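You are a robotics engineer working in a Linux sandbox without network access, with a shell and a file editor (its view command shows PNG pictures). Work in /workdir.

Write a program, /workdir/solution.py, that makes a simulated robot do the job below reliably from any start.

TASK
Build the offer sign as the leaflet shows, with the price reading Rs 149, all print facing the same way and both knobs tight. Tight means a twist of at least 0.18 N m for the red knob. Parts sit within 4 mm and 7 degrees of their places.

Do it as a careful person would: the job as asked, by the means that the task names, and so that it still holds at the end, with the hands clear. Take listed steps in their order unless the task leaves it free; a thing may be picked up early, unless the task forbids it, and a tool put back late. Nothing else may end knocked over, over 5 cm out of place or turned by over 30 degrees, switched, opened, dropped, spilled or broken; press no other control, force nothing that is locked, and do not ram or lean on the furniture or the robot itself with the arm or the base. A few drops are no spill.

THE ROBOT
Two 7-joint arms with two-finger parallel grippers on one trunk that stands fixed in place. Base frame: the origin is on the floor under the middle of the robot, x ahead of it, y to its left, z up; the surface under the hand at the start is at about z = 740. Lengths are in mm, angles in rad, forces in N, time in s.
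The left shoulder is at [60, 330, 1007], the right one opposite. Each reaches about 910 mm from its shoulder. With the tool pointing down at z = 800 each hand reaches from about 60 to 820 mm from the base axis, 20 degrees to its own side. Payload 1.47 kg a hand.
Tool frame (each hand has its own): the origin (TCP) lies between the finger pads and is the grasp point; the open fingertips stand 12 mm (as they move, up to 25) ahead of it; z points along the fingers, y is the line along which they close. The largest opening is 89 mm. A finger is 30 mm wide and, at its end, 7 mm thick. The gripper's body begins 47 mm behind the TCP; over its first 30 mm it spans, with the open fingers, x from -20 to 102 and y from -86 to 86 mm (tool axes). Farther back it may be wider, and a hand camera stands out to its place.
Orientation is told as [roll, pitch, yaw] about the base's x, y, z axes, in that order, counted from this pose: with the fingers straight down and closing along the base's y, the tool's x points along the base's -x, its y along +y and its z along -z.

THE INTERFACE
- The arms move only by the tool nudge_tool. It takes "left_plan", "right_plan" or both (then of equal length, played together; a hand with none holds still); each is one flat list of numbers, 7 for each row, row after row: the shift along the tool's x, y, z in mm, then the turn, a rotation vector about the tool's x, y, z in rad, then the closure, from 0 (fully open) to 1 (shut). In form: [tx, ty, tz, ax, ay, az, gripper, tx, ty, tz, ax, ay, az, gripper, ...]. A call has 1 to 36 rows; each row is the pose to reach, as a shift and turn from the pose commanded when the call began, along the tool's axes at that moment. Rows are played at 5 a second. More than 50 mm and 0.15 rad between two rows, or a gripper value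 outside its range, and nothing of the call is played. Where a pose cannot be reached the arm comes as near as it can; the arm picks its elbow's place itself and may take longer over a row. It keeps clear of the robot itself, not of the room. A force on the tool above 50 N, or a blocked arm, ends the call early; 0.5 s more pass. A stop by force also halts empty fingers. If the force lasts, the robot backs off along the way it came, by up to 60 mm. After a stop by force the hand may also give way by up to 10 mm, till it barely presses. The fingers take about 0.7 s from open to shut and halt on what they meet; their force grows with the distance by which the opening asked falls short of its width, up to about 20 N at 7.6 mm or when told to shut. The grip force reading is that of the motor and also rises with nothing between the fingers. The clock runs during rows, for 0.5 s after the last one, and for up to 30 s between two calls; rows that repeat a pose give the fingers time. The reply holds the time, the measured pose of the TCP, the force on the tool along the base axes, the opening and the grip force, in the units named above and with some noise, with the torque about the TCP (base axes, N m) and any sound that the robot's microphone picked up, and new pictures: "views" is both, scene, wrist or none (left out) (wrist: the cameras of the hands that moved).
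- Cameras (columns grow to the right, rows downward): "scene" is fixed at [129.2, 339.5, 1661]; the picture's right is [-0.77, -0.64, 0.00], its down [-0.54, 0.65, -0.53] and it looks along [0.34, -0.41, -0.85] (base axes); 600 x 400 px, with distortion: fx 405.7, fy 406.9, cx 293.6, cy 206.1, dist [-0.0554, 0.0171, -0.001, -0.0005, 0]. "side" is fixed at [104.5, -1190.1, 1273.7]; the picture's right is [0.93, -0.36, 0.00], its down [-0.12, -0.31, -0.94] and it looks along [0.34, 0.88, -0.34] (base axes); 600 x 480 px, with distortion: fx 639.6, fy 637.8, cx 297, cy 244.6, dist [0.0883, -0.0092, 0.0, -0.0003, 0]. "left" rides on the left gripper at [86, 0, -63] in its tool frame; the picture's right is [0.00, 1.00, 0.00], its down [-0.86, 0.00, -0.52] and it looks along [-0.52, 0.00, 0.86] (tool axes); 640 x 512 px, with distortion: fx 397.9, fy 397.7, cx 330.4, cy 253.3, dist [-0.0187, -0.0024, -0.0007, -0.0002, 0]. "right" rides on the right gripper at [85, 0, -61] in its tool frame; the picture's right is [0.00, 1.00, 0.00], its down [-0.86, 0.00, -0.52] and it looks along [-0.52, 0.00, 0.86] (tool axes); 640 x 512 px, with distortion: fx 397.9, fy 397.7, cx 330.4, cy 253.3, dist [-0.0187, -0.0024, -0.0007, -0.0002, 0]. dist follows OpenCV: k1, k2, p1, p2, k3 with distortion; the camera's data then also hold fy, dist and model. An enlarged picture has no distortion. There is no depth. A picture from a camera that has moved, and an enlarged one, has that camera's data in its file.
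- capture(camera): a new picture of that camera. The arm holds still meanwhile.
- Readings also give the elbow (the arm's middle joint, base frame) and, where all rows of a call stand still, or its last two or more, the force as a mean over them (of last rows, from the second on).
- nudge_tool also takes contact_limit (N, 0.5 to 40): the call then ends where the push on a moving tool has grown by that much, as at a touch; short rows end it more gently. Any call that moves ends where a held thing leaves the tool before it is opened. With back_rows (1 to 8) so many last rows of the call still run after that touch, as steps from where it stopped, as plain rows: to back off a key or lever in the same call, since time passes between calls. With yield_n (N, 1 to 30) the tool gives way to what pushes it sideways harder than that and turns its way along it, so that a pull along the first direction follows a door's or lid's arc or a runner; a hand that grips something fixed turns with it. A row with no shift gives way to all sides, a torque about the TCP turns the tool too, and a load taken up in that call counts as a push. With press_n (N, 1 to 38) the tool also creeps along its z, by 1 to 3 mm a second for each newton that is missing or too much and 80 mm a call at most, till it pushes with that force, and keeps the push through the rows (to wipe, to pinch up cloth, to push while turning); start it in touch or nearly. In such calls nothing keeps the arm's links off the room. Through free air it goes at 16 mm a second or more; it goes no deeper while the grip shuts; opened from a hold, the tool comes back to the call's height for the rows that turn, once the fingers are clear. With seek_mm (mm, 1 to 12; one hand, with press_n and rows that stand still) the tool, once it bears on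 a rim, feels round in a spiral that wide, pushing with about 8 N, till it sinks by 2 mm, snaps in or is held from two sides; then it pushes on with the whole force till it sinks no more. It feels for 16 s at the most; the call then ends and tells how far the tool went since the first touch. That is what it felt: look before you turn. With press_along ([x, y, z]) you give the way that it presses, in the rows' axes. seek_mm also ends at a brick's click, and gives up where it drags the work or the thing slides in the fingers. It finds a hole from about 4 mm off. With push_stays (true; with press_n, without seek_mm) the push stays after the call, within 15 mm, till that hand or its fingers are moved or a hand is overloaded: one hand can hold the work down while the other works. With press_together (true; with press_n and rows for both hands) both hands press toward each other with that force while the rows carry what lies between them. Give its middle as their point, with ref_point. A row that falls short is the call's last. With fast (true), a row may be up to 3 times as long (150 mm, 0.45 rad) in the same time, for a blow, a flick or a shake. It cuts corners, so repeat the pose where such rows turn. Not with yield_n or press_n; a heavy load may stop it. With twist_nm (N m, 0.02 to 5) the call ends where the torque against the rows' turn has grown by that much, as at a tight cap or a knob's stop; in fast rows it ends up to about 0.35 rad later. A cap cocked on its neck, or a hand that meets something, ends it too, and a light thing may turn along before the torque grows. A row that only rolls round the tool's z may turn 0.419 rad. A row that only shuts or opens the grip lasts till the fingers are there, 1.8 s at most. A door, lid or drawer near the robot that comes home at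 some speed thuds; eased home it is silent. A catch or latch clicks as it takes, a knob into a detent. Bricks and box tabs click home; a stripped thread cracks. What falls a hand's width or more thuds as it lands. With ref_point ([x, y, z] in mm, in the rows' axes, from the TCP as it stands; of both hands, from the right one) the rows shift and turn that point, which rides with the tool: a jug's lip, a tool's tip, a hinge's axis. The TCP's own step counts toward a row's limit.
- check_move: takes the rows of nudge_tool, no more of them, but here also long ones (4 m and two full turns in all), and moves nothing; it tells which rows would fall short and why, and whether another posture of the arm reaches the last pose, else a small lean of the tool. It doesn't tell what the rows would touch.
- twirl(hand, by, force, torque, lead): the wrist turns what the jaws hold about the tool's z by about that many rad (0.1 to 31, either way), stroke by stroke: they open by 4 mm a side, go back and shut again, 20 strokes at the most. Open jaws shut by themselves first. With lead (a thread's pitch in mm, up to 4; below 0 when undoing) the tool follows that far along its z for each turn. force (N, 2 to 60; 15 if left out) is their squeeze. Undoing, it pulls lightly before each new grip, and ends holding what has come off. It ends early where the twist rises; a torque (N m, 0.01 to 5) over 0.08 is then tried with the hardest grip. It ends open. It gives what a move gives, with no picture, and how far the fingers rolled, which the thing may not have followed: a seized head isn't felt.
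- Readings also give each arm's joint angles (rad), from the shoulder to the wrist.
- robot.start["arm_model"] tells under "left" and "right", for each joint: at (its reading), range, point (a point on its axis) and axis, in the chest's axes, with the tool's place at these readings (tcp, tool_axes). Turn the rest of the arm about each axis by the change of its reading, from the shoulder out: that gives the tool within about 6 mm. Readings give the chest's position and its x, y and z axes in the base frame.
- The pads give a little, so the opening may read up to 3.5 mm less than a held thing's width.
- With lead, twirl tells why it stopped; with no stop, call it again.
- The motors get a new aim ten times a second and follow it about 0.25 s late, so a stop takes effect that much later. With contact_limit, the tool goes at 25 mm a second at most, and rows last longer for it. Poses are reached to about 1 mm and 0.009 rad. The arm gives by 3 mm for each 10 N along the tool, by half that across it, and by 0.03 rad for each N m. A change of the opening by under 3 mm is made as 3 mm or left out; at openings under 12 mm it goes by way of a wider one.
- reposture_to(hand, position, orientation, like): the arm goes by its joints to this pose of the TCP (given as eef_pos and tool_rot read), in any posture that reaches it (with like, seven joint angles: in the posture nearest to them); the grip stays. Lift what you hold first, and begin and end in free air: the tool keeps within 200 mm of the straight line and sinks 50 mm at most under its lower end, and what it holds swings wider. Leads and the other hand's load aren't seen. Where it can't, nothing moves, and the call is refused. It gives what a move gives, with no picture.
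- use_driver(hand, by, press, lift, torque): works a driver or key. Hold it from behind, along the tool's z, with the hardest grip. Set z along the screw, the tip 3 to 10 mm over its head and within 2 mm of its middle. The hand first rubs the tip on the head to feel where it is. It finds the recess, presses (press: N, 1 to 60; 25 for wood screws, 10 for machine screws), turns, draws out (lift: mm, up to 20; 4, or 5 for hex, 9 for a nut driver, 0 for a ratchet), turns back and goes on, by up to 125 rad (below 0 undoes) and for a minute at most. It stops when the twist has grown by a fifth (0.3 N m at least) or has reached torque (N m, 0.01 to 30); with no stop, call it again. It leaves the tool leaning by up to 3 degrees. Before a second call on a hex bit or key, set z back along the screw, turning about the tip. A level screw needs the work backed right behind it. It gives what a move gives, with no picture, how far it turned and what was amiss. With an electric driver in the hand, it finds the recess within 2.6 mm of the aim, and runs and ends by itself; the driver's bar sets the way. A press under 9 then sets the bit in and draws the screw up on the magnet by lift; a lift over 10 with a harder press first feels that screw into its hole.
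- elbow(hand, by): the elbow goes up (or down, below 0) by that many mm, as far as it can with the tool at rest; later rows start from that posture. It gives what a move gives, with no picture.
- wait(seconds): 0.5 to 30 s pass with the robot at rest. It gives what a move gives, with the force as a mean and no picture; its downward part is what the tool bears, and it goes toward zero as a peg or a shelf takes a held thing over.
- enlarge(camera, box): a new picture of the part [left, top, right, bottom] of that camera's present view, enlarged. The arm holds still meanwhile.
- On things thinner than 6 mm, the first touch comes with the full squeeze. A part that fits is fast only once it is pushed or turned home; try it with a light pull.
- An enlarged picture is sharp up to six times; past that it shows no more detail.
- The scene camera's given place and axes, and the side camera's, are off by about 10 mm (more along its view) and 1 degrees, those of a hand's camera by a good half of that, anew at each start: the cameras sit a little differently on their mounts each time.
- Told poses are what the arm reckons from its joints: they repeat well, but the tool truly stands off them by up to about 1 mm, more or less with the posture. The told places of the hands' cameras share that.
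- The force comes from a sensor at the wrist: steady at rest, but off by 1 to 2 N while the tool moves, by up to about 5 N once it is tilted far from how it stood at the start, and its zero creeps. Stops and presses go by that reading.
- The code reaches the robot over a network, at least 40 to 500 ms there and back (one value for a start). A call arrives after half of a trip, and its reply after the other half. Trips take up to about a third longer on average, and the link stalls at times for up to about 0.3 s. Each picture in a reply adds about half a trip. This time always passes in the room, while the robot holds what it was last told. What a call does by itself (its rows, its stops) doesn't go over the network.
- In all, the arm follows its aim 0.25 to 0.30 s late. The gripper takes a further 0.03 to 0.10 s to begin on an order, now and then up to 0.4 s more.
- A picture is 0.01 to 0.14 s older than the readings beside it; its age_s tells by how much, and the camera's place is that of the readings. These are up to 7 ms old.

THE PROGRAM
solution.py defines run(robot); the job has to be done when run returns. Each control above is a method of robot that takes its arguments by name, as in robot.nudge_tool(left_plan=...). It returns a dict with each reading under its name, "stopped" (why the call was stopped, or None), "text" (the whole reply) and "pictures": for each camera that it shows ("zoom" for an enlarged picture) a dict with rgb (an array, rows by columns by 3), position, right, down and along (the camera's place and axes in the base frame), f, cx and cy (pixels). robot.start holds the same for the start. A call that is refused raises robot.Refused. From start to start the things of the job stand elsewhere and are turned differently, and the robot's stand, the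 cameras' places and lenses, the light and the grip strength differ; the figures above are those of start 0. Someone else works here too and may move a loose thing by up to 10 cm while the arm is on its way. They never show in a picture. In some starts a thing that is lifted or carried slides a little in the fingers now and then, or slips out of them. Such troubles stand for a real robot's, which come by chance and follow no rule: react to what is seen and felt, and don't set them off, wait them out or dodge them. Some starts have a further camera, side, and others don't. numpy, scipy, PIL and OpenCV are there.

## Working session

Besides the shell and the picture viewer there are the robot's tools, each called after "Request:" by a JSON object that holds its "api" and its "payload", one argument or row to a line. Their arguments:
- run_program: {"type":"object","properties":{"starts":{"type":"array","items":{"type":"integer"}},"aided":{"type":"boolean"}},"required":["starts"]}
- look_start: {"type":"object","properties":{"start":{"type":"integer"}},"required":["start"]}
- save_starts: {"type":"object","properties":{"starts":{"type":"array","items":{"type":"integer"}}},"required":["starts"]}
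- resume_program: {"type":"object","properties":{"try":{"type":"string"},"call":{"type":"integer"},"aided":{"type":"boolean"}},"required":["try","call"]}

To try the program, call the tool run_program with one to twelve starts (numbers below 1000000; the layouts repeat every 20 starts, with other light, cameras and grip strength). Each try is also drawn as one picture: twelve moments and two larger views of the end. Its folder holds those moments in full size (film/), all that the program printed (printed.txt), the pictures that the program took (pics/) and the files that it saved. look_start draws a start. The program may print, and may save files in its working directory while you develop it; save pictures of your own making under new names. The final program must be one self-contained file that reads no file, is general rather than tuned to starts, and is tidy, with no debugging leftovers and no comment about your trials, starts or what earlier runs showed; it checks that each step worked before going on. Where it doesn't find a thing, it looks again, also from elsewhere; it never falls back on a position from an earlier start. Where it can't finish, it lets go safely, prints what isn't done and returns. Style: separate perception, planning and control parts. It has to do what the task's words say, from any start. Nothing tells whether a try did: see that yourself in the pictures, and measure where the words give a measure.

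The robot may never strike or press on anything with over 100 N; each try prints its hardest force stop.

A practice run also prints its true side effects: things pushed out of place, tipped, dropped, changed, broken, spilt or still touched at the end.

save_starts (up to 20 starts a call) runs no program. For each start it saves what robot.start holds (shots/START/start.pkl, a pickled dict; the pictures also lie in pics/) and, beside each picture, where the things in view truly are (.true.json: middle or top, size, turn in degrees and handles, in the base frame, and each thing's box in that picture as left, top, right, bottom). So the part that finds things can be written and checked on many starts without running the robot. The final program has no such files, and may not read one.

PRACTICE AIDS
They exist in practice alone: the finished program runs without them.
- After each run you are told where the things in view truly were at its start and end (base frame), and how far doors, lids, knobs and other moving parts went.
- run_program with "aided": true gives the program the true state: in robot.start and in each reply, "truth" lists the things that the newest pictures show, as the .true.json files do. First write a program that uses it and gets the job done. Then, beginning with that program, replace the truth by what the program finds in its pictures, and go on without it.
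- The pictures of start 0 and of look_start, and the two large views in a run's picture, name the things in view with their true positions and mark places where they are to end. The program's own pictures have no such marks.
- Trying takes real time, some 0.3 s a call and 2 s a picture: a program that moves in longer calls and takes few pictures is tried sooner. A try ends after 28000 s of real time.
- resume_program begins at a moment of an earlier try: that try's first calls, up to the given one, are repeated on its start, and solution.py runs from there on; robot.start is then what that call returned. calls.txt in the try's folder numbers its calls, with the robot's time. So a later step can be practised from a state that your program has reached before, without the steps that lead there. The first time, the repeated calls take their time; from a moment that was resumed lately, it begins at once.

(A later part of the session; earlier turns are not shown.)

View /tmp/all_scene.png

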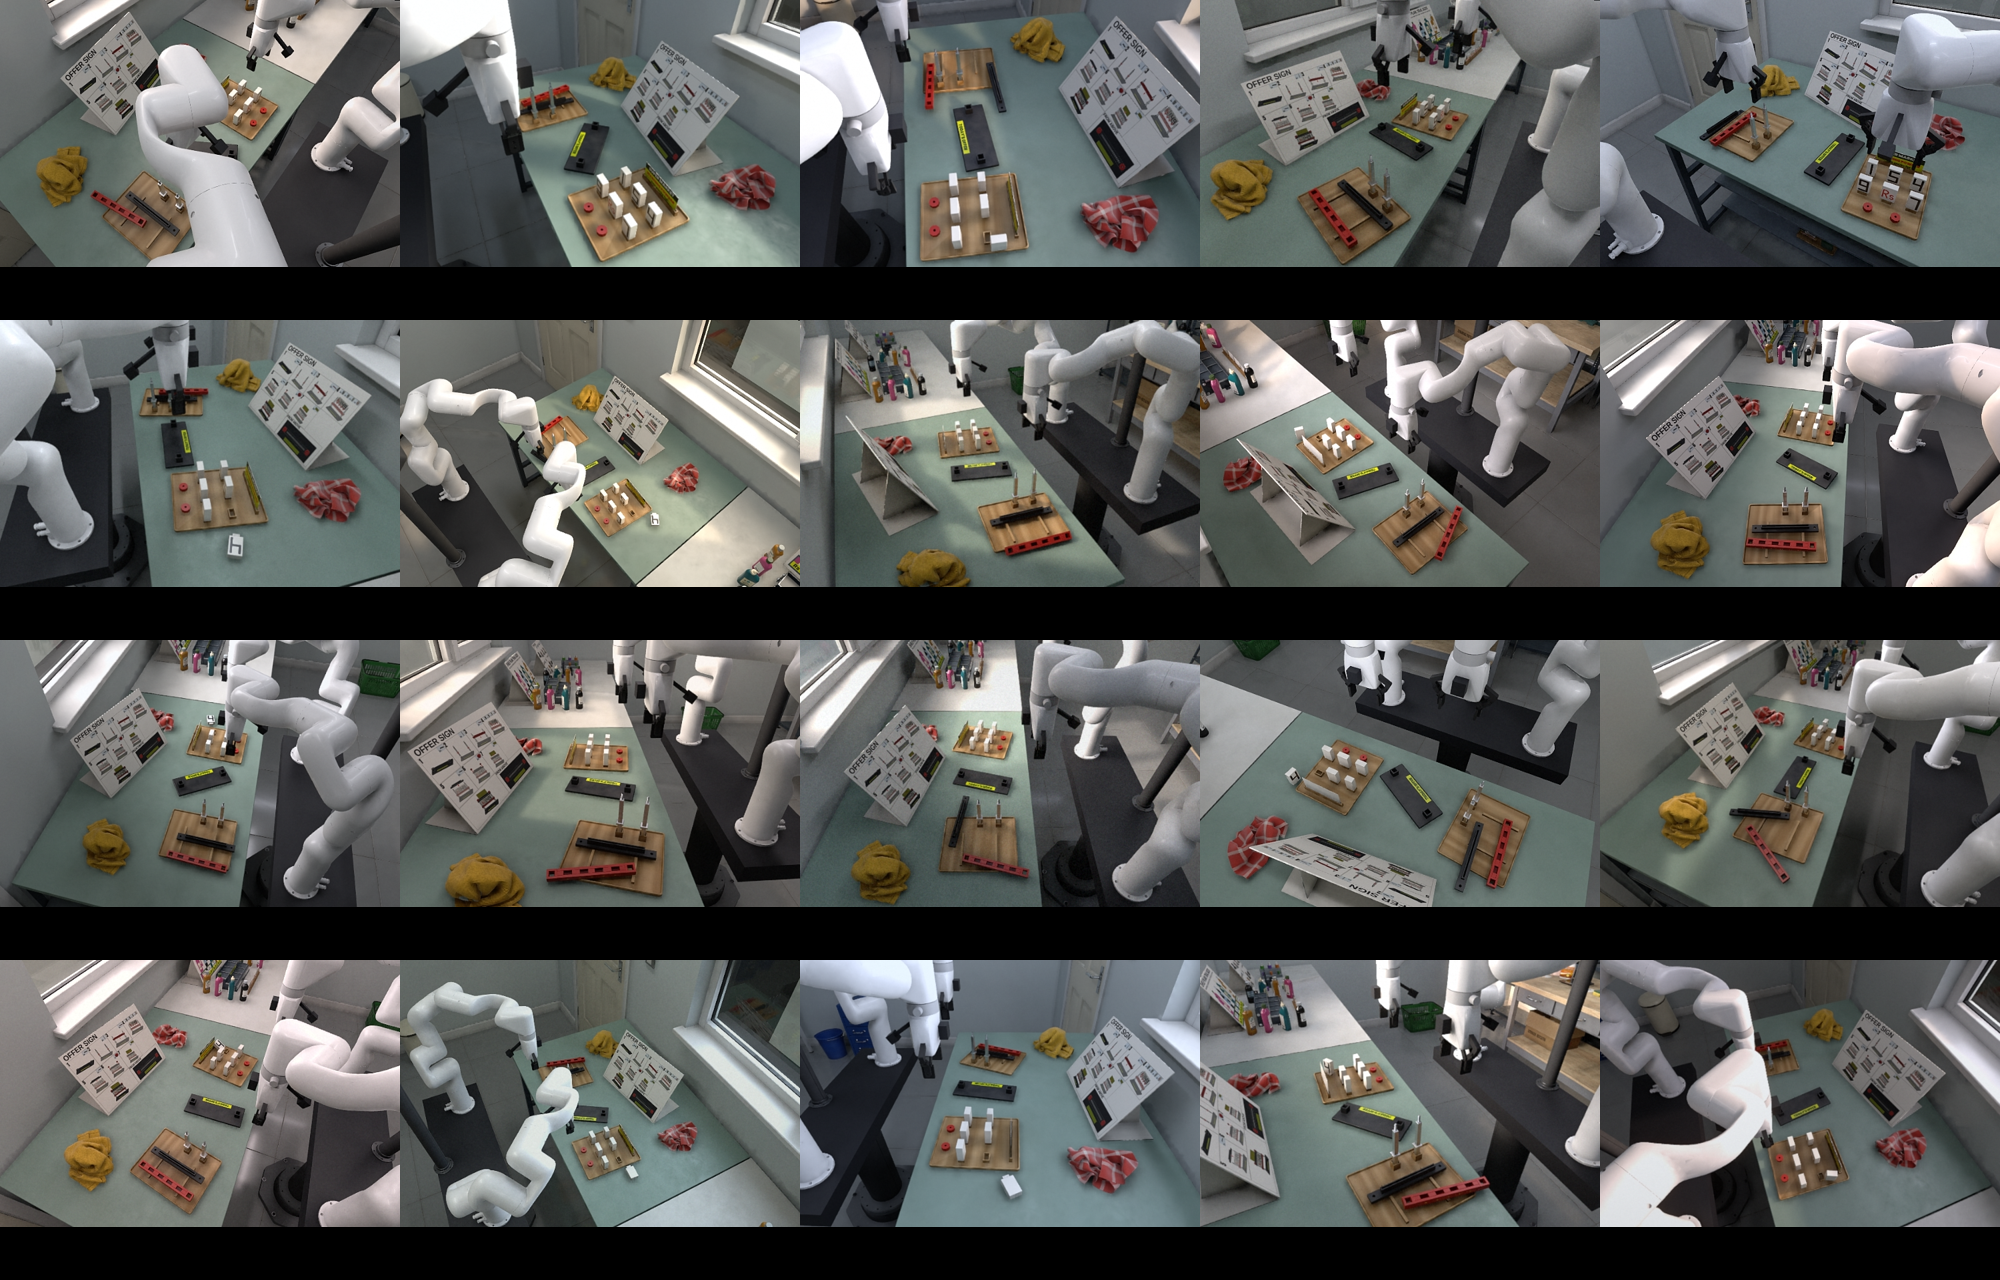

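View /tmp/all_left.png

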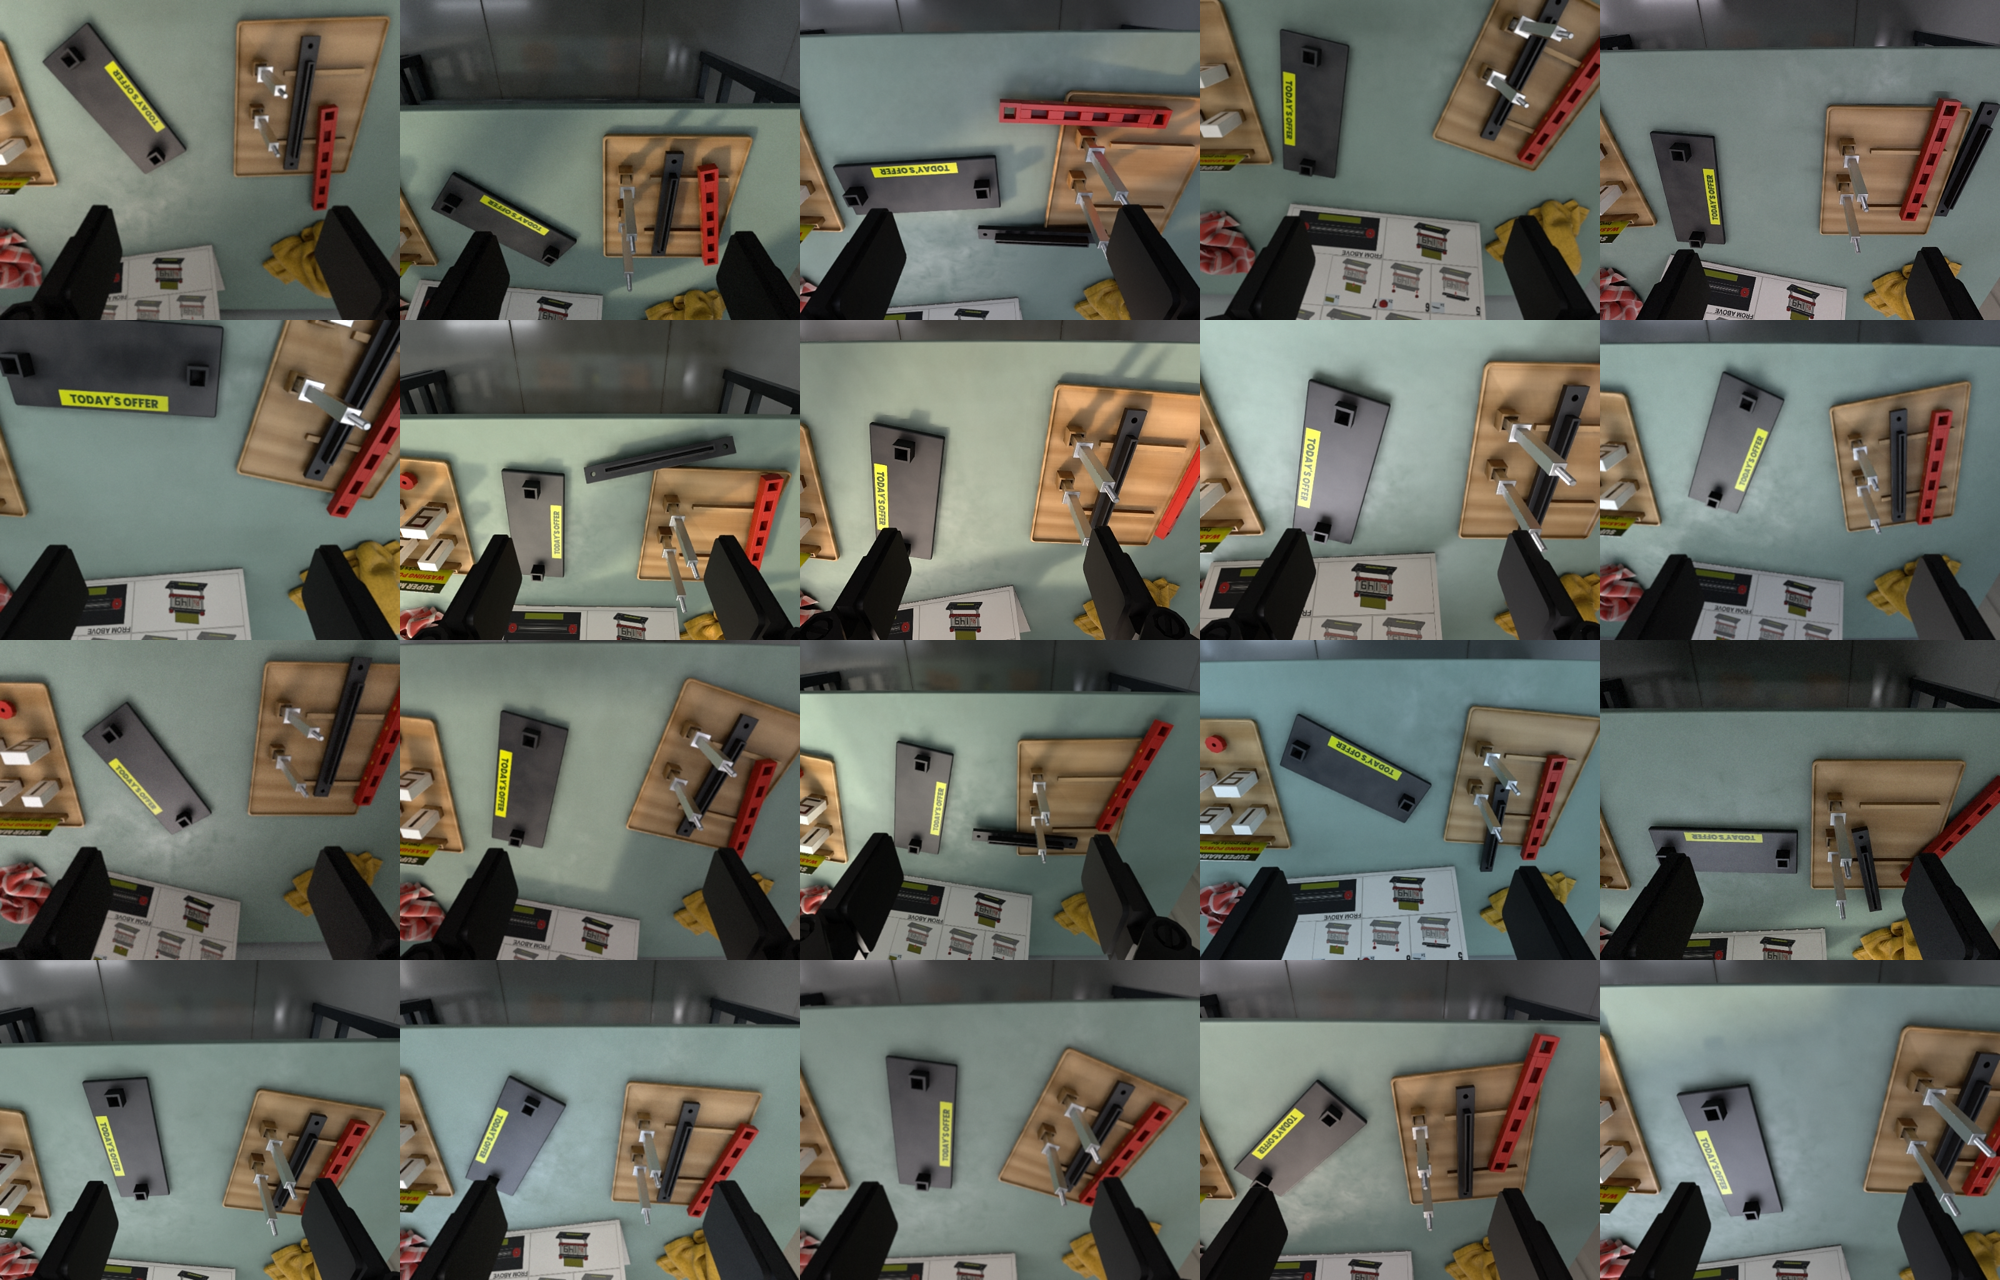

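```bash
cd /workdir; cat > solution.py <<'E'
import numpy as np
from PIL import Image
def run(robot):
    print([m for m in dir(robot) if not m.startswith('__')])
    r=robot.enlarge(camera='side',box=[350,125,570,315])
    print(r['text']); print({k:(v if k!='rgb' else v.shape) for k,v in r['pictures']['zoom'].items()})
    r=robot.enlarge(camera='side',box=[380,150,480,250])
    r=robot.enlarge(camera='side',box=[460,150,560,250])
    r=robot.enlarge(camera='side',box=[360,210,460,310])
    r=robot.enlarge(camera='side',box=[130,180,300,330])
    r=robot.enlarge(camera='side',box=[220,280,400,400])
E
```

```text
(no output)
```

Request:
{"api": "run_program", "payload": {
  "starts": [0]
}}

```text
start 0: the program ran to its end; ended at 2 s after 6 calls; force stops 0; side effects: none; picture: runs/002_start0/film.png
truly, at the start (base frame, mm): sign foot middle [439.0, -47.0, 757.0], turned -147.0 degrees; sign post middle [369.0, 179.0, 824.0], turned -88.0 degrees; sign post middle [439.0, 182.0, 824.0], turned -88.0 degrees; red price rail middle [536.0, 315.0, 761.0], turned -170.0 degrees; rupee price block middle [426.0, -318.0, 781.0], turned -89.0 degrees; one price block middle [499.0, -242.0, 781.0], turned -89.0 degrees; four price block middle [502.0, -386.0, 781.0], turned -89.0 degrees; nine price block middle [424.0, -243.0, 781.0], turned -89.0 degrees; black top rail middle [436.0, 252.0, 768.0], turned 2.0 degrees; offer poster middle [573.0, -313.0, 781.0], turned -89.0 degrees; red knob middle [368.0, -276.0, 754.0], turned 91.0 degrees; red knob middle [369.0, -356.0, 754.0], turned 91.0 degrees; seven price block middle [427.0, -390.0, 781.0], turned -89.0 degrees; five price block middle [501.0, -314.0, 781.0], turned -89.0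 degrees; price block tray middle [466.0, -314.0, 752.0], turned -89.0 degrees; sign frame tray middle [435.0, 257.0, 754.0], turned -88.0 degrees
truly, at the end (base frame, mm): sign foot middle [439.0, -47.0, 757.0], turned -147.0 degrees; sign post middle [369.0, 179.0, 824.0], turned -88.0 degrees; sign post middle [439.0, 182.0, 824.0], turned -88.0 degrees; red price rail middle [536.0, 315.0, 761.0], turned -170.0 degrees; rupee price block middle [426.0, -318.0, 781.0], turned -89.0 degrees; one price block middle [499.0, -242.0, 781.0], turned -89.0 degrees; four price block middle [502.0, -386.0, 781.0], turned -89.0 degrees; nine price block middle [424.0, -243.0, 781.0], turned -89.0 degrees; black top rail middle [436.0, 252.0, 768.0], turned 2.0 degrees; offer poster middle [573.0, -313.0, 781.0], turned -89.0 degrees; red knob middle [368.0, -276.0, 754.0], turned 91.0 degrees; red knob middle [369.0, -356.0, 754.0], turned 91.0 degrees; seven price block middle [427.0, -390.0, 781.0], turned -89.0 degrees; five price block middle [501.0, -314.0, 781.0], turned -89.0 degrees; price block tray middle [466.0, -314.0, 752.0], turned -89.0 degrees; sign frame tray middle [435.0, 257.0, 754.0], turned -88.0 degrees
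['Refused', '_answer', '_n', 'start']
2.52 times; it has an f, cx and cy of its own
{'position': array([  104.5, -1190.1,  1273.7]), 'right': array([ 0.9321, -0.3622,  0.    ]), 'down': array([-0.122 , -0.3141, -0.9415]), 'along': array([ 0.341 ,  0.8776, -0.337 ]), 'f': 1611.8, 'cx': -105.4, 'cy': 301.1, 'age_s': 0.041, 'rgb': (479, 600, 3)}
```

```bash
cd /workdir; ls -R runs; cat runs/002_start0/calls.txt
```

```text
runs:
002_start0

runs/002_start0:
calls.txt
film
film.png
pics
printed.txt
solution.py

runs/002_start0/film:
00_0s.png
01_0s.png
02_0s.png
03_0s.png
04_0s.png
05_0s.png
06_2s.png
07_2s.png
08_2s.png
09_2s.png
10_2s.png
11_2s.png

runs/002_start0/pics:
000_left.json
000_left.png
000_right.json
000_right.png
000_scene.json
000_scene.png
000_side.json
000_side.png
001_zoom.json
001_zoom.png
002_zoom.json
002_zoom.png
003_zoom.json
003_zoom.png
004_zoom.json
004_zoom.png
005_zoom.json
005_zoom.png
006_zoom.json
006_zoom.png
1 0.1 s enlarge
2 0.4 s enlarge
3 0.7 s enlarge
4 1.0 s enlarge
5 1.2 s enlarge
6 1.5 s enlarge
```

View /workdir/runs/002_start0/pics/001_zoom.png

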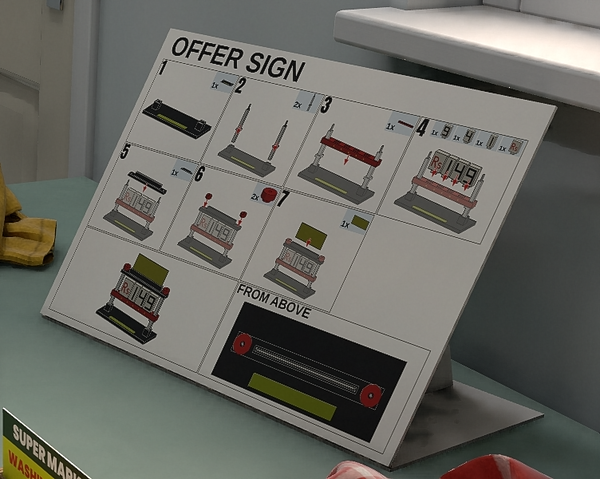

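View /workdir/runs/002_start0/pics/005_zoom.png

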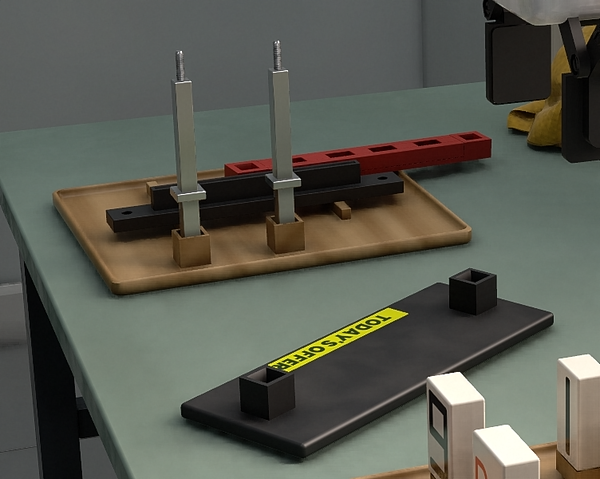

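View /workdir/runs/002_start0/pics/006_zoom.png

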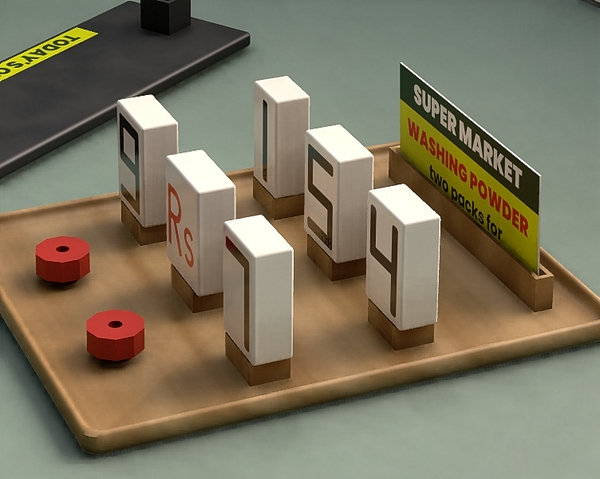

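View /workdir/runs/002_start0/film.png

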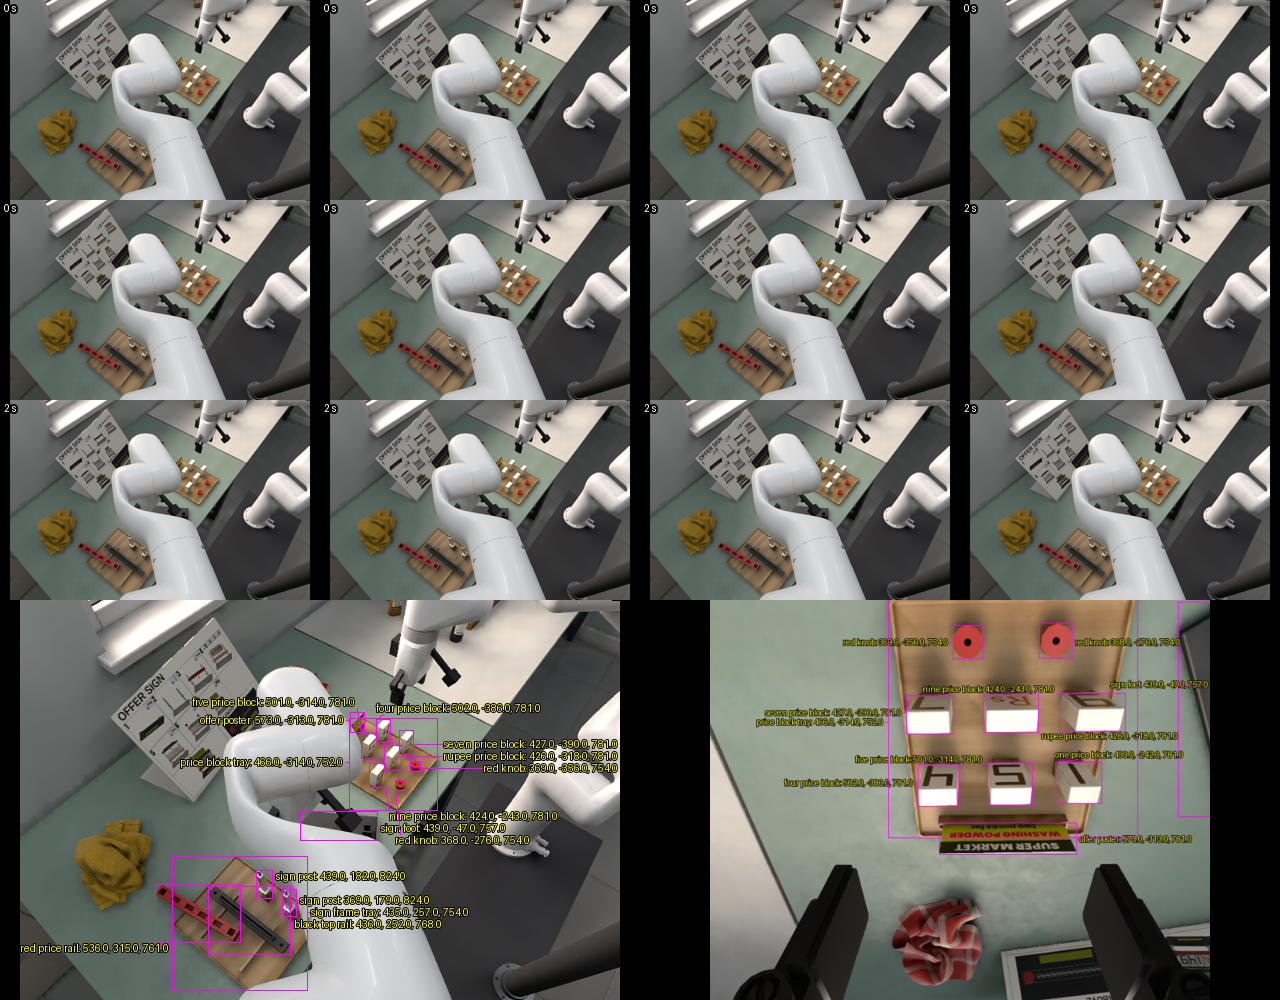

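```bash
mkdir -p /workdir/dev; cd /workdir; cat > dev/lib0.py <<'E'
import numpy as np, pickle, time, os, sys
from scipy.spatial.transform import Rotation as Rot
R0=np.diag([-1.,1,-1])
def rpy2R(r): return Rot.from_euler('xyz',r).as_matrix()@R0
def R2rpy(R): return Rot.from_matrix(R@R0).as_euler('xyz')
def Rz(a): return Rot.from_euler('z',a,degrees=True).as_matrix()
def Ry(a): return Rot.from_euler('y',a,degrees=True).as_matrix()
def Rx(a): return Rot.from_euler('x',a,degrees=True).as_matrix()
def down(yaw,pitch=0): return Rz(yaw)@Ry(pitch)@R0
class Bot:
    def __init__(s,robot):
        s.r=robot; s.last=dict(robot.start); s.g={'left':0.,'right':0.}; s.log=[]
    def up(s,r,show=False):
        s.last.update(r)
        if show: print(r['text'])
        return r
    def pose(s,h): return np.array(s.last[h+'_eef_pos']),rpy2R(s.last[h+'_tool_rot'])
    def rows(s,h,p,R,g=None,step=45,astep=0.14,hold=0):
        p0,Ra=s.pose(h)
        if g is not None: s.g[h]=g
        d=Ra.T@(np.array(p,float)-p0); w=Rot.from_matrix(Ra.T@R).as_rotvec()
        n=int(max(1,np.ceil(np.linalg.norm(d)/step),np.ceil(np.linalg.norm(w)/astep)))
        rows=[list(d*(i+1)/n)+list(w*(i+1)/n)+[s.g[h]] for i in range(n)]
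        rows+= [rows[-1]]*hold
        return [float(v) for r in rows for v in r]
    def move(s,h,p,R=None,g=None,step=45,hold=0,show=False,**k):
        if R is None: R=s.pose(h)[1]
        t=time.time()
        r=s.up(s.r.nudge_tool(**{h+'_plan':s.rows(h,p,R,g,step,hold=hold)},**k),show)
        pp,RR=s.pose(h)
        print(f"move {h} {np.round(p,1)} err {np.round(pp-p,1)} {np.round(Rot.from_matrix(RR@R.T).as_rotvec(),3)} F {r[h+'_wrist_force']} w {r[h+'_gripper_width']} q {r[h+'_joint angles']} stop {r['stopped']} clock {r['clock']} real {time.time()-t:.1f}")
        return r
    def cap(s,cam,tag=''):
        r=s.r.capture(camera=cam); s.log.append((tag,cam,r,dict(s.last))); return r
    def zoom(s,cam,box,tag=''):
        r=s.r.enlarge(camera=cam,box=[int(v) for v in box]); s.log.append((tag,cam,r,dict(s.last))); return r
    def save(s,name='log.pkl'): pickle.dump(s.log,open(name,'wb'))
CAMP=np.array([86,0,-62.]); CAMA=np.array([-0.517,0,0.856])
def look(target,yaw,elev,dist):
    """tool pose whose camera looks at target, heading yaw, elev below the horizon"""
    R=down(yaw,elev-58.9)
    return np.array(target,float)-R@(CAMP+dist*CAMA),R
E
cat > solution.py <<'E'
import os,sys
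print(os.getcwd(), os.listdir('.'))
sys.path.insert(0,'/workdir/dev')
from lib0 import *
def run(robot):
    b=Bot(robot)
    print(robot.start.get('truth'))
    # leaflet
    p,R=look([780,-90,860],10,35,330)
    b.move('left',[450,200,1050],down(20),show=True)
    b.move('right',p,R,show=True)
    r=b.cap('right'); print(r['text'], r.keys())
    b.zoom('right',[100,60,560,420])
    b.save()
E
```

```text
(no output)
```

Request:
{"api": "run_program", "payload": {
  "starts": [0],
  "aided": true
}}

```text
start 0: the program ran to its end; ended at 4 s after 4 calls; force stops 0; side effects: none; picture: runs/003_start0/film.png
truly, at the start (base frame, mm): sign foot middle [439.0, -47.0, 757.0], turned -147.0 degrees; sign post middle [369.0, 179.0, 824.0], turned -88.0 degrees; sign post middle [439.0, 182.0, 824.0], turned -88.0 degrees; red price rail middle [536.0, 315.0, 761.0], turned -170.0 degrees; rupee price block middle [426.0, -318.0, 781.0], turned -89.0 degrees; one price block middle [499.0, -242.0, 781.0], turned -89.0 degrees; four price block middle [502.0, -386.0, 781.0], turned -89.0 degrees; nine price block middle [424.0, -243.0, 781.0], turned -89.0 degrees; black top rail middle [436.0, 252.0, 768.0], turned 2.0 degrees; offer poster middle [573.0, -313.0, 781.0], turned -89.0 degrees; red knob middle [368.0, -276.0, 754.0], turned 91.0 degrees; red knob middle [369.0, -356.0, 754.0], turned 91.0 degrees; seven price block middle [427.0, -390.0, 781.0], turned -89.0 degrees; five price block middle [501.0, -314.0, 781.0], turned -89.0 degrees; price block tray middle [466.0, -314.0, 752.0], turned -89.0 degrees; sign frame tray middle [435.0, 257.0, 754.0], turned -88.0 degrees
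truly, at the end (base frame, mm): sign foot middle [439.0, -47.0, 757.0], turned -147.0 degrees; sign post middle [369.0, 179.0, 824.0], turned -88.0 degrees; sign post middle [439.0, 182.0, 824.0], turned -88.0 degrees; red price rail middle [536.0, 315.0, 761.0], turned -170.0 degrees; rupee price block middle [426.0, -318.0, 781.0], turned -89.0 degrees; one price block middle [499.0, -242.0, 781.0], turned -89.0 degrees; four price block middle [502.0, -386.0, 781.0], turned -89.0 degrees; nine price block middle [424.0, -243.0, 781.0], turned -89.0 degrees; black top rail middle [436.0, 252.0, 768.0], turned 2.0 degrees; offer poster middle [573.0, -313.0, 781.0], turned -89.0 degrees; red knob middle [368.0, -276.0, 754.0], turned 91.0 degrees; red knob middle [369.0, -356.0, 754.0], turned 91.0 degrees; sign frame tray middle [435.0, 257.0, 754.0], turned -88.0 degrees; five price block middle [501.0, -314.0, 781.0], turned -89.0 degrees; sign leaflet middle [916.0, -72.0, 873.0], turned -78.0 degrees; price block tray middle [466.0, -314.0, 752.0], turned -89.0 degrees
op_z': [748.0, 814.0]}, {'name': 'five price block', 'centre': [501.0, -314.0, 781.0], 'size': [40.0, 20.0, 66.0], 'yaw': -89.0, 'tilt': 0, 'foot_top_z': [748.0, 814.0]}, {'name': 'price block tray', 'centre': [466.0, -314.0, 752.0], 'size': [220.0, 270.0, 24.0], 'yaw': -89.0, 'tilt': 0, 'foot_top_z': [740.0, 764.0]}, {'name': 'sign frame tray', 'centre': [435.0, 257.0, 754.0], 'size': [220.0, 270.0, 28.0], 'yaw': -88.0, 'tilt': 0, 'foot_top_z': [740.0, 768.0]}]
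clock: 1.4
left_eef_pos: [450.7, 200.7, 1050.0]
left_tool_rot: [0.001, 0.001, 0.349]
left_wrist_force: [0.1, 0.3, 0.1]
left_wrist_torque: [-0.03, 0.0, -0.01]
left_gripper_width: 88.7
left_gripper_force: 0.0
left_joint angles: [0.613, -0.236, -0.26, 2.04, -0.061, 1.333, -2.417]
left_elbow: [52.0, 352.0, 1303.9]
right_eef_pos: [439.2, -352.4, 1000.9]
right_tool_rot: [0.0, -0.002, 0.002]
right_wrist_force: [-0.1, 0.3, 0.3]
right_wrist_torque: [-0.04, -0.01, 0.0]
right_gripper_width: 88.7
right_gripper_force: 0.1
right_joint angles: [1.201, -0.709, -0.993, 2.232, -0.59, 1.382, -2.679]
right_elbow: [40.1, -503.1, 1248.2]
left joints allow a turn about the tool's z of: [0.698, -5.585]
chest position: [-0.2, -0.2, 1006.9]
chest axes: [[1.0, 0.0, 0.0], [0.0, 1.0, -0.0001], [0.0, 0.0001, 1.0]]
move left [ 450  200 1050] err [0.7 0.7 0. ] [ 0.001  0.001 -0.   ] F [0.1, 0.3, 0.1] w 88.7 q [0.613, -0.236, -0.26, 2.04, -0.061, 1.333, -2.417] stop None clock 1.4 real 1.0
clock: 3.5
left_eef_pos: [450.0, 200.3, 1050.6]
left_tool_rot: [0.002, -0.002, 0.349]
left_wrist_force: [0.3, 0.0, 0.2]
left_wrist_torque: [0.02, 0.04, 0.0]
left_gripper_width: 88.7
left_gripper_force: 0.0
left_joint angles: [0.613, -0.241, -0.257, 2.044, -0.065, 1.33, -2.414]
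left_elbow: [51.0, 353.0, 1304.0]
right_eef_pos: [616.2, -119.1, 1027.5]
right_tool_rot: [-0.002, -0.417, 0.173]
right_wrist_force: [0.1, 0.7, 0.4]
right_wrist_torque: [-0.09, 0.01, -0.05]
right_gripper_width: 88.7
right_gripper_force: 0.0
right_joint angles: [2.374, -0.316, -1.861, 1.861, -0.562, 0.84, -2.569]
right_elbow: [171.0, -367.0, 1281.0]
right joints allow a turn about the tool's z of: [5.76, -0.698]
chest position: [-0.2, -0.2, 1006.9]
chest axes: [[1.0, 0.0001, -0.0001], [-0.0001, 1.0, 0.0], [0.0001, 0.0, 1.0]]
move right [ 615.9 -118.9 1027.3] err [ 0.3 -0.2  0.2] [-0.002 -0.    -0.002] F [0.1, 0.7, 0.4] w 88.7 q [2.374, -0.316, -1.861, 1.861, -0.562, 0.84, -2.569] stop None clock 3.5 real 1.4
taken dict_keys(['stopped', 'text', 'taken', 'truth', 'pictures'])
```

```bash
cd /workdir; head -c 600 runs/003_start0/printed.txt; echo; ls -R runs/003_start0 | grep -v '_.s.png'; ls; cat runs/003_start0/pics/*zoom.json
```

```text
/workdir/runs/003_start0 ['.link', 'solution.py', 'printed.txt', 'pics']
[{'name': 'sign foot', 'centre': [439.0, -47.0, 757.0], 'size': [250.0, 100.0, 34.0], 'yaw': -147.0, 'tilt': 0, 'foot_top_z': [740.0, 774.0]}, {'name': 'sign post', 'centre': [369.0, 179.0, 824.0], 'size': [21.0, 21.0, 156.0], 'yaw': -88.0, 'tilt': 0, 'foot_top_z': [746.0, 902.0]}, {'name': 'sign post', 'centre': [439.0, 182.0, 824.0], 'size': [21.0, 21.0, 156.0], 'yaw': -88.0, 'tilt': 0, 'foot_top_z': [746.0, 902.0]}, {'name': 'red price rail', 'centre': [536.0, 315.0, 761.0], 'size': [226.0, 26.0, 16.0], 'yaw': -170.0, 
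runs/003_start0:
calls.txt
film
film.png
log.pkl
pics
printed.txt
solution.py

runs/003_start0/film:

runs/003_start0/pics:
000_left.json
000_left.png
000_right.json
000_right.png
000_scene.json
000_scene.png
000_side.json
000_side.png
003_right.json
003_right.png
004_zoom.json
004_zoom.png
dev
pics
runs
shots
solution.py
start0
{"position": [514.5, -137.9, 1047.9], "right": [-0.1704, 0.9854, -0.0028], "down": [0.5649, 0.1001, 0.819], "along": [0.8073, 0.1379, -0.5738], "f": 547.4, "cx": 320.3, "cy": 274.2, "age_s": 0.02}
```

View /workdir/runs/003_start0/pics/004_zoom.png

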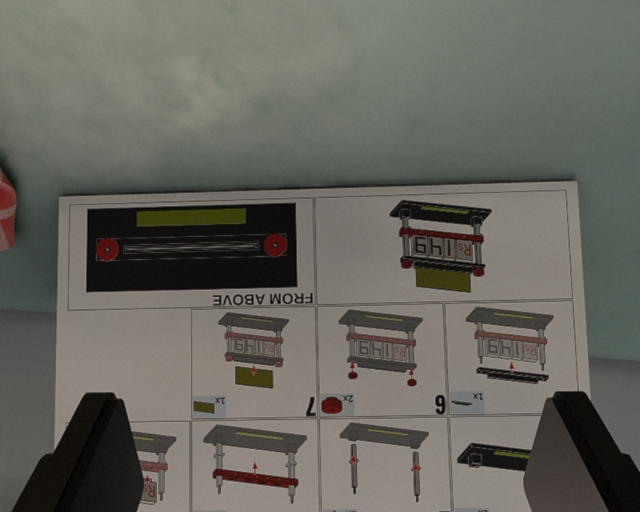

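```bash
cd /workdir; cat >> dev/lib0.py <<'E'
def camof(b,h):
    p,R=b.pose(h)
    C=np.array([[0,1,0],[-0.856,0,-0.517],[-0.517,0,0.856]])
    return p+R@CAMP, C@R.T
def zoom_at(b,h,P,size,tag=''):
    c,M=camof(b,h); v=M@(np.array(P,float)-c)
    u=330.4+397.9*v[0]/v[2]; w=253.3+397.9*v[1]/v[2]; hw=397.9*size/2/v[2]; hh=hw*0.8
    box=[max(0,u-hw),max(0,w-hh),min(640,u+hw),min(512,w+hh)]
    r=b.zoom(h,box,tag); print('zoom',len(b.log),tag,np.round(box),r['text']); return r
E
cat > solution.py <<'E'
import os,sys
sys.path.insert(0,'/workdir/dev')
from lib0 import *
def run(robot):
    b=Bot(robot)
    b.move('left',[450,300,1080],down(30))
    p,R=look([916,-72,885],10,35,340)
    b.move('right',p,R)
    zoom_at(b,'right',[916,-72,873],420,'leaf')
    zoom_at(b,'right',[916,30,900],200,'leaf')
    zoom_at(b,'right',[940,-170,920],200,'leaf')
    zoom_at(b,'right',[916,-72,873],200,'leaf')
    zoom_at(b,'right',[850,20,790],200,'leaf')
    zoom_at(b,'right',[890,-170,790],200,'leaf')
    # blocks
    for yaw,el in [(0,88),(0,45),(-60,50),(-150,55)]:
        p,R=look([470,-314,780],yaw,el,270)
        b.move('right',p,R)
        zoom_at(b,'right',[470,-314,780],330,'blocks')
        zoom_at(b,'right',[368,-276,754],80,'knob')
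        zoom_at(b,'right',[502,-386,781],110,'four')
        zoom_at(b,'right',[573,-313,781],190,'poster')
    b.move('right',[450,-350,1050],down(-90))
    for yaw,el in [(33,88),(33,50),(110,55)]:
        p,R=look([439,-47,760],yaw,el,270)
        b.move('left',p,R)
        zoom_at(b,'left',[439,-47,760],330,'foot')
        zoom_at(b,'left',[439+84,-47+54.5,770],70,'sock')
        zoom_at(b,'left',[439-84,-47-54.5,770],70,'sock')
    for yaw,el in [(90,88),(90,50),(180,60),(250,55)]:
        p,R=look([450,250,780],yaw,el,330)
        b.move('left',p,R)
        zoom_at(b,'left',[450,250,790],400,'tray')
        zoom_at(b,'left',[536,315,761],250,'red')
        zoom_at(b,'left',[436,252,768],250,'black')
        zoom_at(b,'left',[439,182,830],200,'post')
        zoom_at(b,'left',[439,182,890],60,'stud')
    b.save()
E
```

```text
(no output)
```

Request:
{"api": "run_program", "payload": {
  "starts": [0],
  "aided": true
}}

```text
start 0: the program ran to its end; ended at 50 s after 65 calls; force stops 0; side effects: none; picture: runs/004_start0/film.png
truly, at the start (base frame, mm): sign foot middle [439.0, -47.0, 757.0], turned -147.0 degrees; sign post middle [369.0, 179.0, 824.0], turned -88.0 degrees; sign post middle [439.0, 182.0, 824.0], turned -88.0 degrees; red price rail middle [536.0, 315.0, 761.0], turned -170.0 degrees; rupee price block middle [426.0, -318.0, 781.0], turned -89.0 degrees; one price block middle [499.0, -242.0, 781.0], turned -89.0 degrees; four price block middle [502.0, -386.0, 781.0], turned -89.0 degrees; nine price block middle [424.0, -243.0, 781.0], turned -89.0 degrees; black top rail middle [436.0, 252.0, 768.0], turned 2.0 degrees; offer poster middle [573.0, -313.0, 781.0], turned -89.0 degrees; red knob middle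 [368.0, -276.0, 754.0], turned 91.0 degrees; red knob middle [369.0, -356.0, 754.0], turned 91.0 degrees; seven price block middle [427.0, -390.0, 781.0], turned -89.0 degrees; five price block middle [501.0, -314.0, 781.0], turned -89.0 degrees; price block tray middle [466.0, -314.0, 752.0], turned -89.0 degrees; sign frame tray middle [435.0, 257.0, 754.0], turned -88.0 degrees
truly, at the end (base frame, mm): sign foot middle [439.0, -47.0, 757.0], turned -147.0 degrees; sign post middle [369.0, 179.0, 824.0], turned -88.0 degrees; sign post middle [439.0, 182.0, 824.0], turned -88.0 degrees; red price rail middle [536.0, 315.0, 761.0], turned -170.0 degrees; rupee price block middle [426.0, -318.0, 781.0], turned -89.0 degrees; one price block middle [499.0, -242.0, 781.0], turned -89.0 degrees; four price block middle [502.0, -386.0, 781.0], turned -89.0 degrees; nine price block middle [424.0, -243.0, 781.0], turned -89.0 degrees; black top rail middle [436.0, 252.0, 768.0], turned 2.0 degrees; offer poster middle [573.0, -313.0, 781.0], turned -89.0 degrees; red knob middle [368.0, -276.0, 754.0], turned 91.0 degrees; red knob middle [369.0, -356.0, 754.0], turned 91.0 degrees; seven price block middle [427.0, -390.0, 781.0], turned -89.0 degrees; sign frame tray middle [435.0, 257.0, 754.0], turned -88.0 degrees; five price block middle [501.0, -314.0, 781.0], turned -89.0 degrees; price block tray middle [466.0, -314.0, 752.0], turned -89.0 degrees
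7. 330.] 6.21 times; it has an f, cx and cy of its own
zoom 31 sock [428. 189. 540. 278.] 5.65 times; it has an f, cx and cy of its own
move left [ 450.   283.3 1013.8] err [0.7 0.  0.6] [ 0.002 -0.001 -0.006] F [0.2, -0.5, 0.0] w 88.7 q [0.796, -0.408, -0.834, 2.244, 0.225, 1.187, -1.658] stop None clock 36.5 real 1.6
zoom 32 tray [ 83.  55. 580. 452.] 1.27 times; it has an f, cx and cy of its own
zoom 33 red [ 93. 213. 376. 439.] 2.23 times; it has an f, cx and cy of its own
zoom 34 black [202. 138. 493. 371.] 2.19 times; it has an f, cx and cy of its own
zoom 35 post [203.  43. 490. 272.] 2.22 times; it has an f, cx and cy of its own
zoom 36 stud [296.  92. 406. 180.] 5.85 times; it has an f, cx and cy of its own
move left [450.  132.3 984.7] err [ 0.9 -0.2 -0.5] [-0.002 -0.     0.008] F [-0.4, 0.2, -0.2] w 88.7 q [0.873, -0.058, -0.33, 2.042, -0.159, 1.239, -0.96] stop None clock 39.7 real 1.2
zoom 37 tray [ 83.  65. 577. 460.] 1.27 times; it has an f, cx and cy of its own
zoom 38 red [112. 190. 370. 396.] 2.46 times; it has an f, cx and cy of its own
zoom 39 black [201. 131. 493. 364.] 2.18 times; it has an f, cx and cy of its own
zoom 40 post [188.  94. 509. 351.] 1.98 times; it has an f, cx and cy of its own
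zoom 41 stud [294. 244. 412. 339.] 5.37 times; it has an f, cx and cy of its own
move left [ 530.4  250.  1002.1] err [ 0.5 -0.6  0.9] [ 0.     0.001 -0.005] F [-0.4, 0.0, -0.2] w 88.7 q [0.634, -0.009, -0.461, 1.95, -0.009, 1.182, 0.171] stop None clock 44.3 real 2.0
zoom 42 tray [ 83.  62. 577. 457.] 1.28 times; it has an f, cx and cy of its own
zoom 43 red [ 81.  13. 408. 274.] 1.93 times; it has an f, cx and cy of its own
zoom 44 black [185. 146. 471. 374.] 2.23 times; it has an f, cx and cy of its own
zoom 45 post [287. 191. 558. 408.] 2.32 times; it has an f, cx and cy of its own
zoom 46 stud [393. 319. 492. 399.] 6.40 times; it has an f, cx and cy of its own
move left [484.  343.4 994.2] err [-0.4  0.4  0.5] [-0.001  0.003 -0.001] F [-0.4, -0.1, 0.2] w 88.7 q [0.546, -0.176, -0.572, 2.115, -0.033, 1.201, 1.215] stop None clock 48.3 real 1.7
zoom 47 tray [ 85.  62. 579. 457.] 1.28 times; it has an f, cx and cy of its own
zoom 48 red [242.   2. 580. 273.] 1.86 times; it has an f, cx and cy of its own
zoom 49 black [170. 131. 461. 364.] 2.19 times; it has an f, cx and cy of its own
zoom 50 post [226. 258. 468. 451.] 2.61 times; it has an f, cx and cy of its own
zoom 51 stud [307. 387. 393. 456.] 7.41 times; it has an f, cx and cy of its own
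```

```bash
cd /workdir; cat > dev/mont.py <<'E'
import sys,pickle,numpy as np
from PIL import Image,ImageDraw
def mont(ims,out,cols=3,W=640,H=512,labels=None):
    rows=(len(ims)+cols-1)//cols
    M=Image.new('RGB',(W*cols,H*rows))
    for i,im in enumerate(ims):
        if not isinstance(im,Image.Image): im=Image.fromarray(np.ascontiguousarray(im))
        im=im.copy(); im.thumbnail((W,H))
        if labels: ImageDraw.Draw(im).text((3,3),str(labels[i]),fill=(255,255,0))
        M.paste(im,((i%cols)*W,(i//cols)*H))
    M.save(out)
def pic(e): return list(e[2]['pictures'].values())[0]
if __name__=='__main__':
    L=pickle.load(open(sys.argv[1],'rb')); tags=sys.argv[2].split(',')
    idx=[i for i,e in enumerate(L) if e[0] in tags]
    rot=len(sys.argv)>4
    mont([pic(L[i])['rgb'][::-1,::-1] if rot else pic(L[i])['rgb'] for i in idx],sys.argv[3],labels=idx)
E
python3 dev/mont.py runs/004_start0/log.pkl leaf /tmp/a.png r; python3 dev/mont.py runs/004_start0/log.pkl red,black /tmp/b.png; python3 dev/mont.py runs/004_start0/log.pkl foot,sock /tmp/c.png; python3 dev/mont.py runs/004_start0/log.pkl knob,four,poster /tmp/d.png
```

```text
(no output)
```

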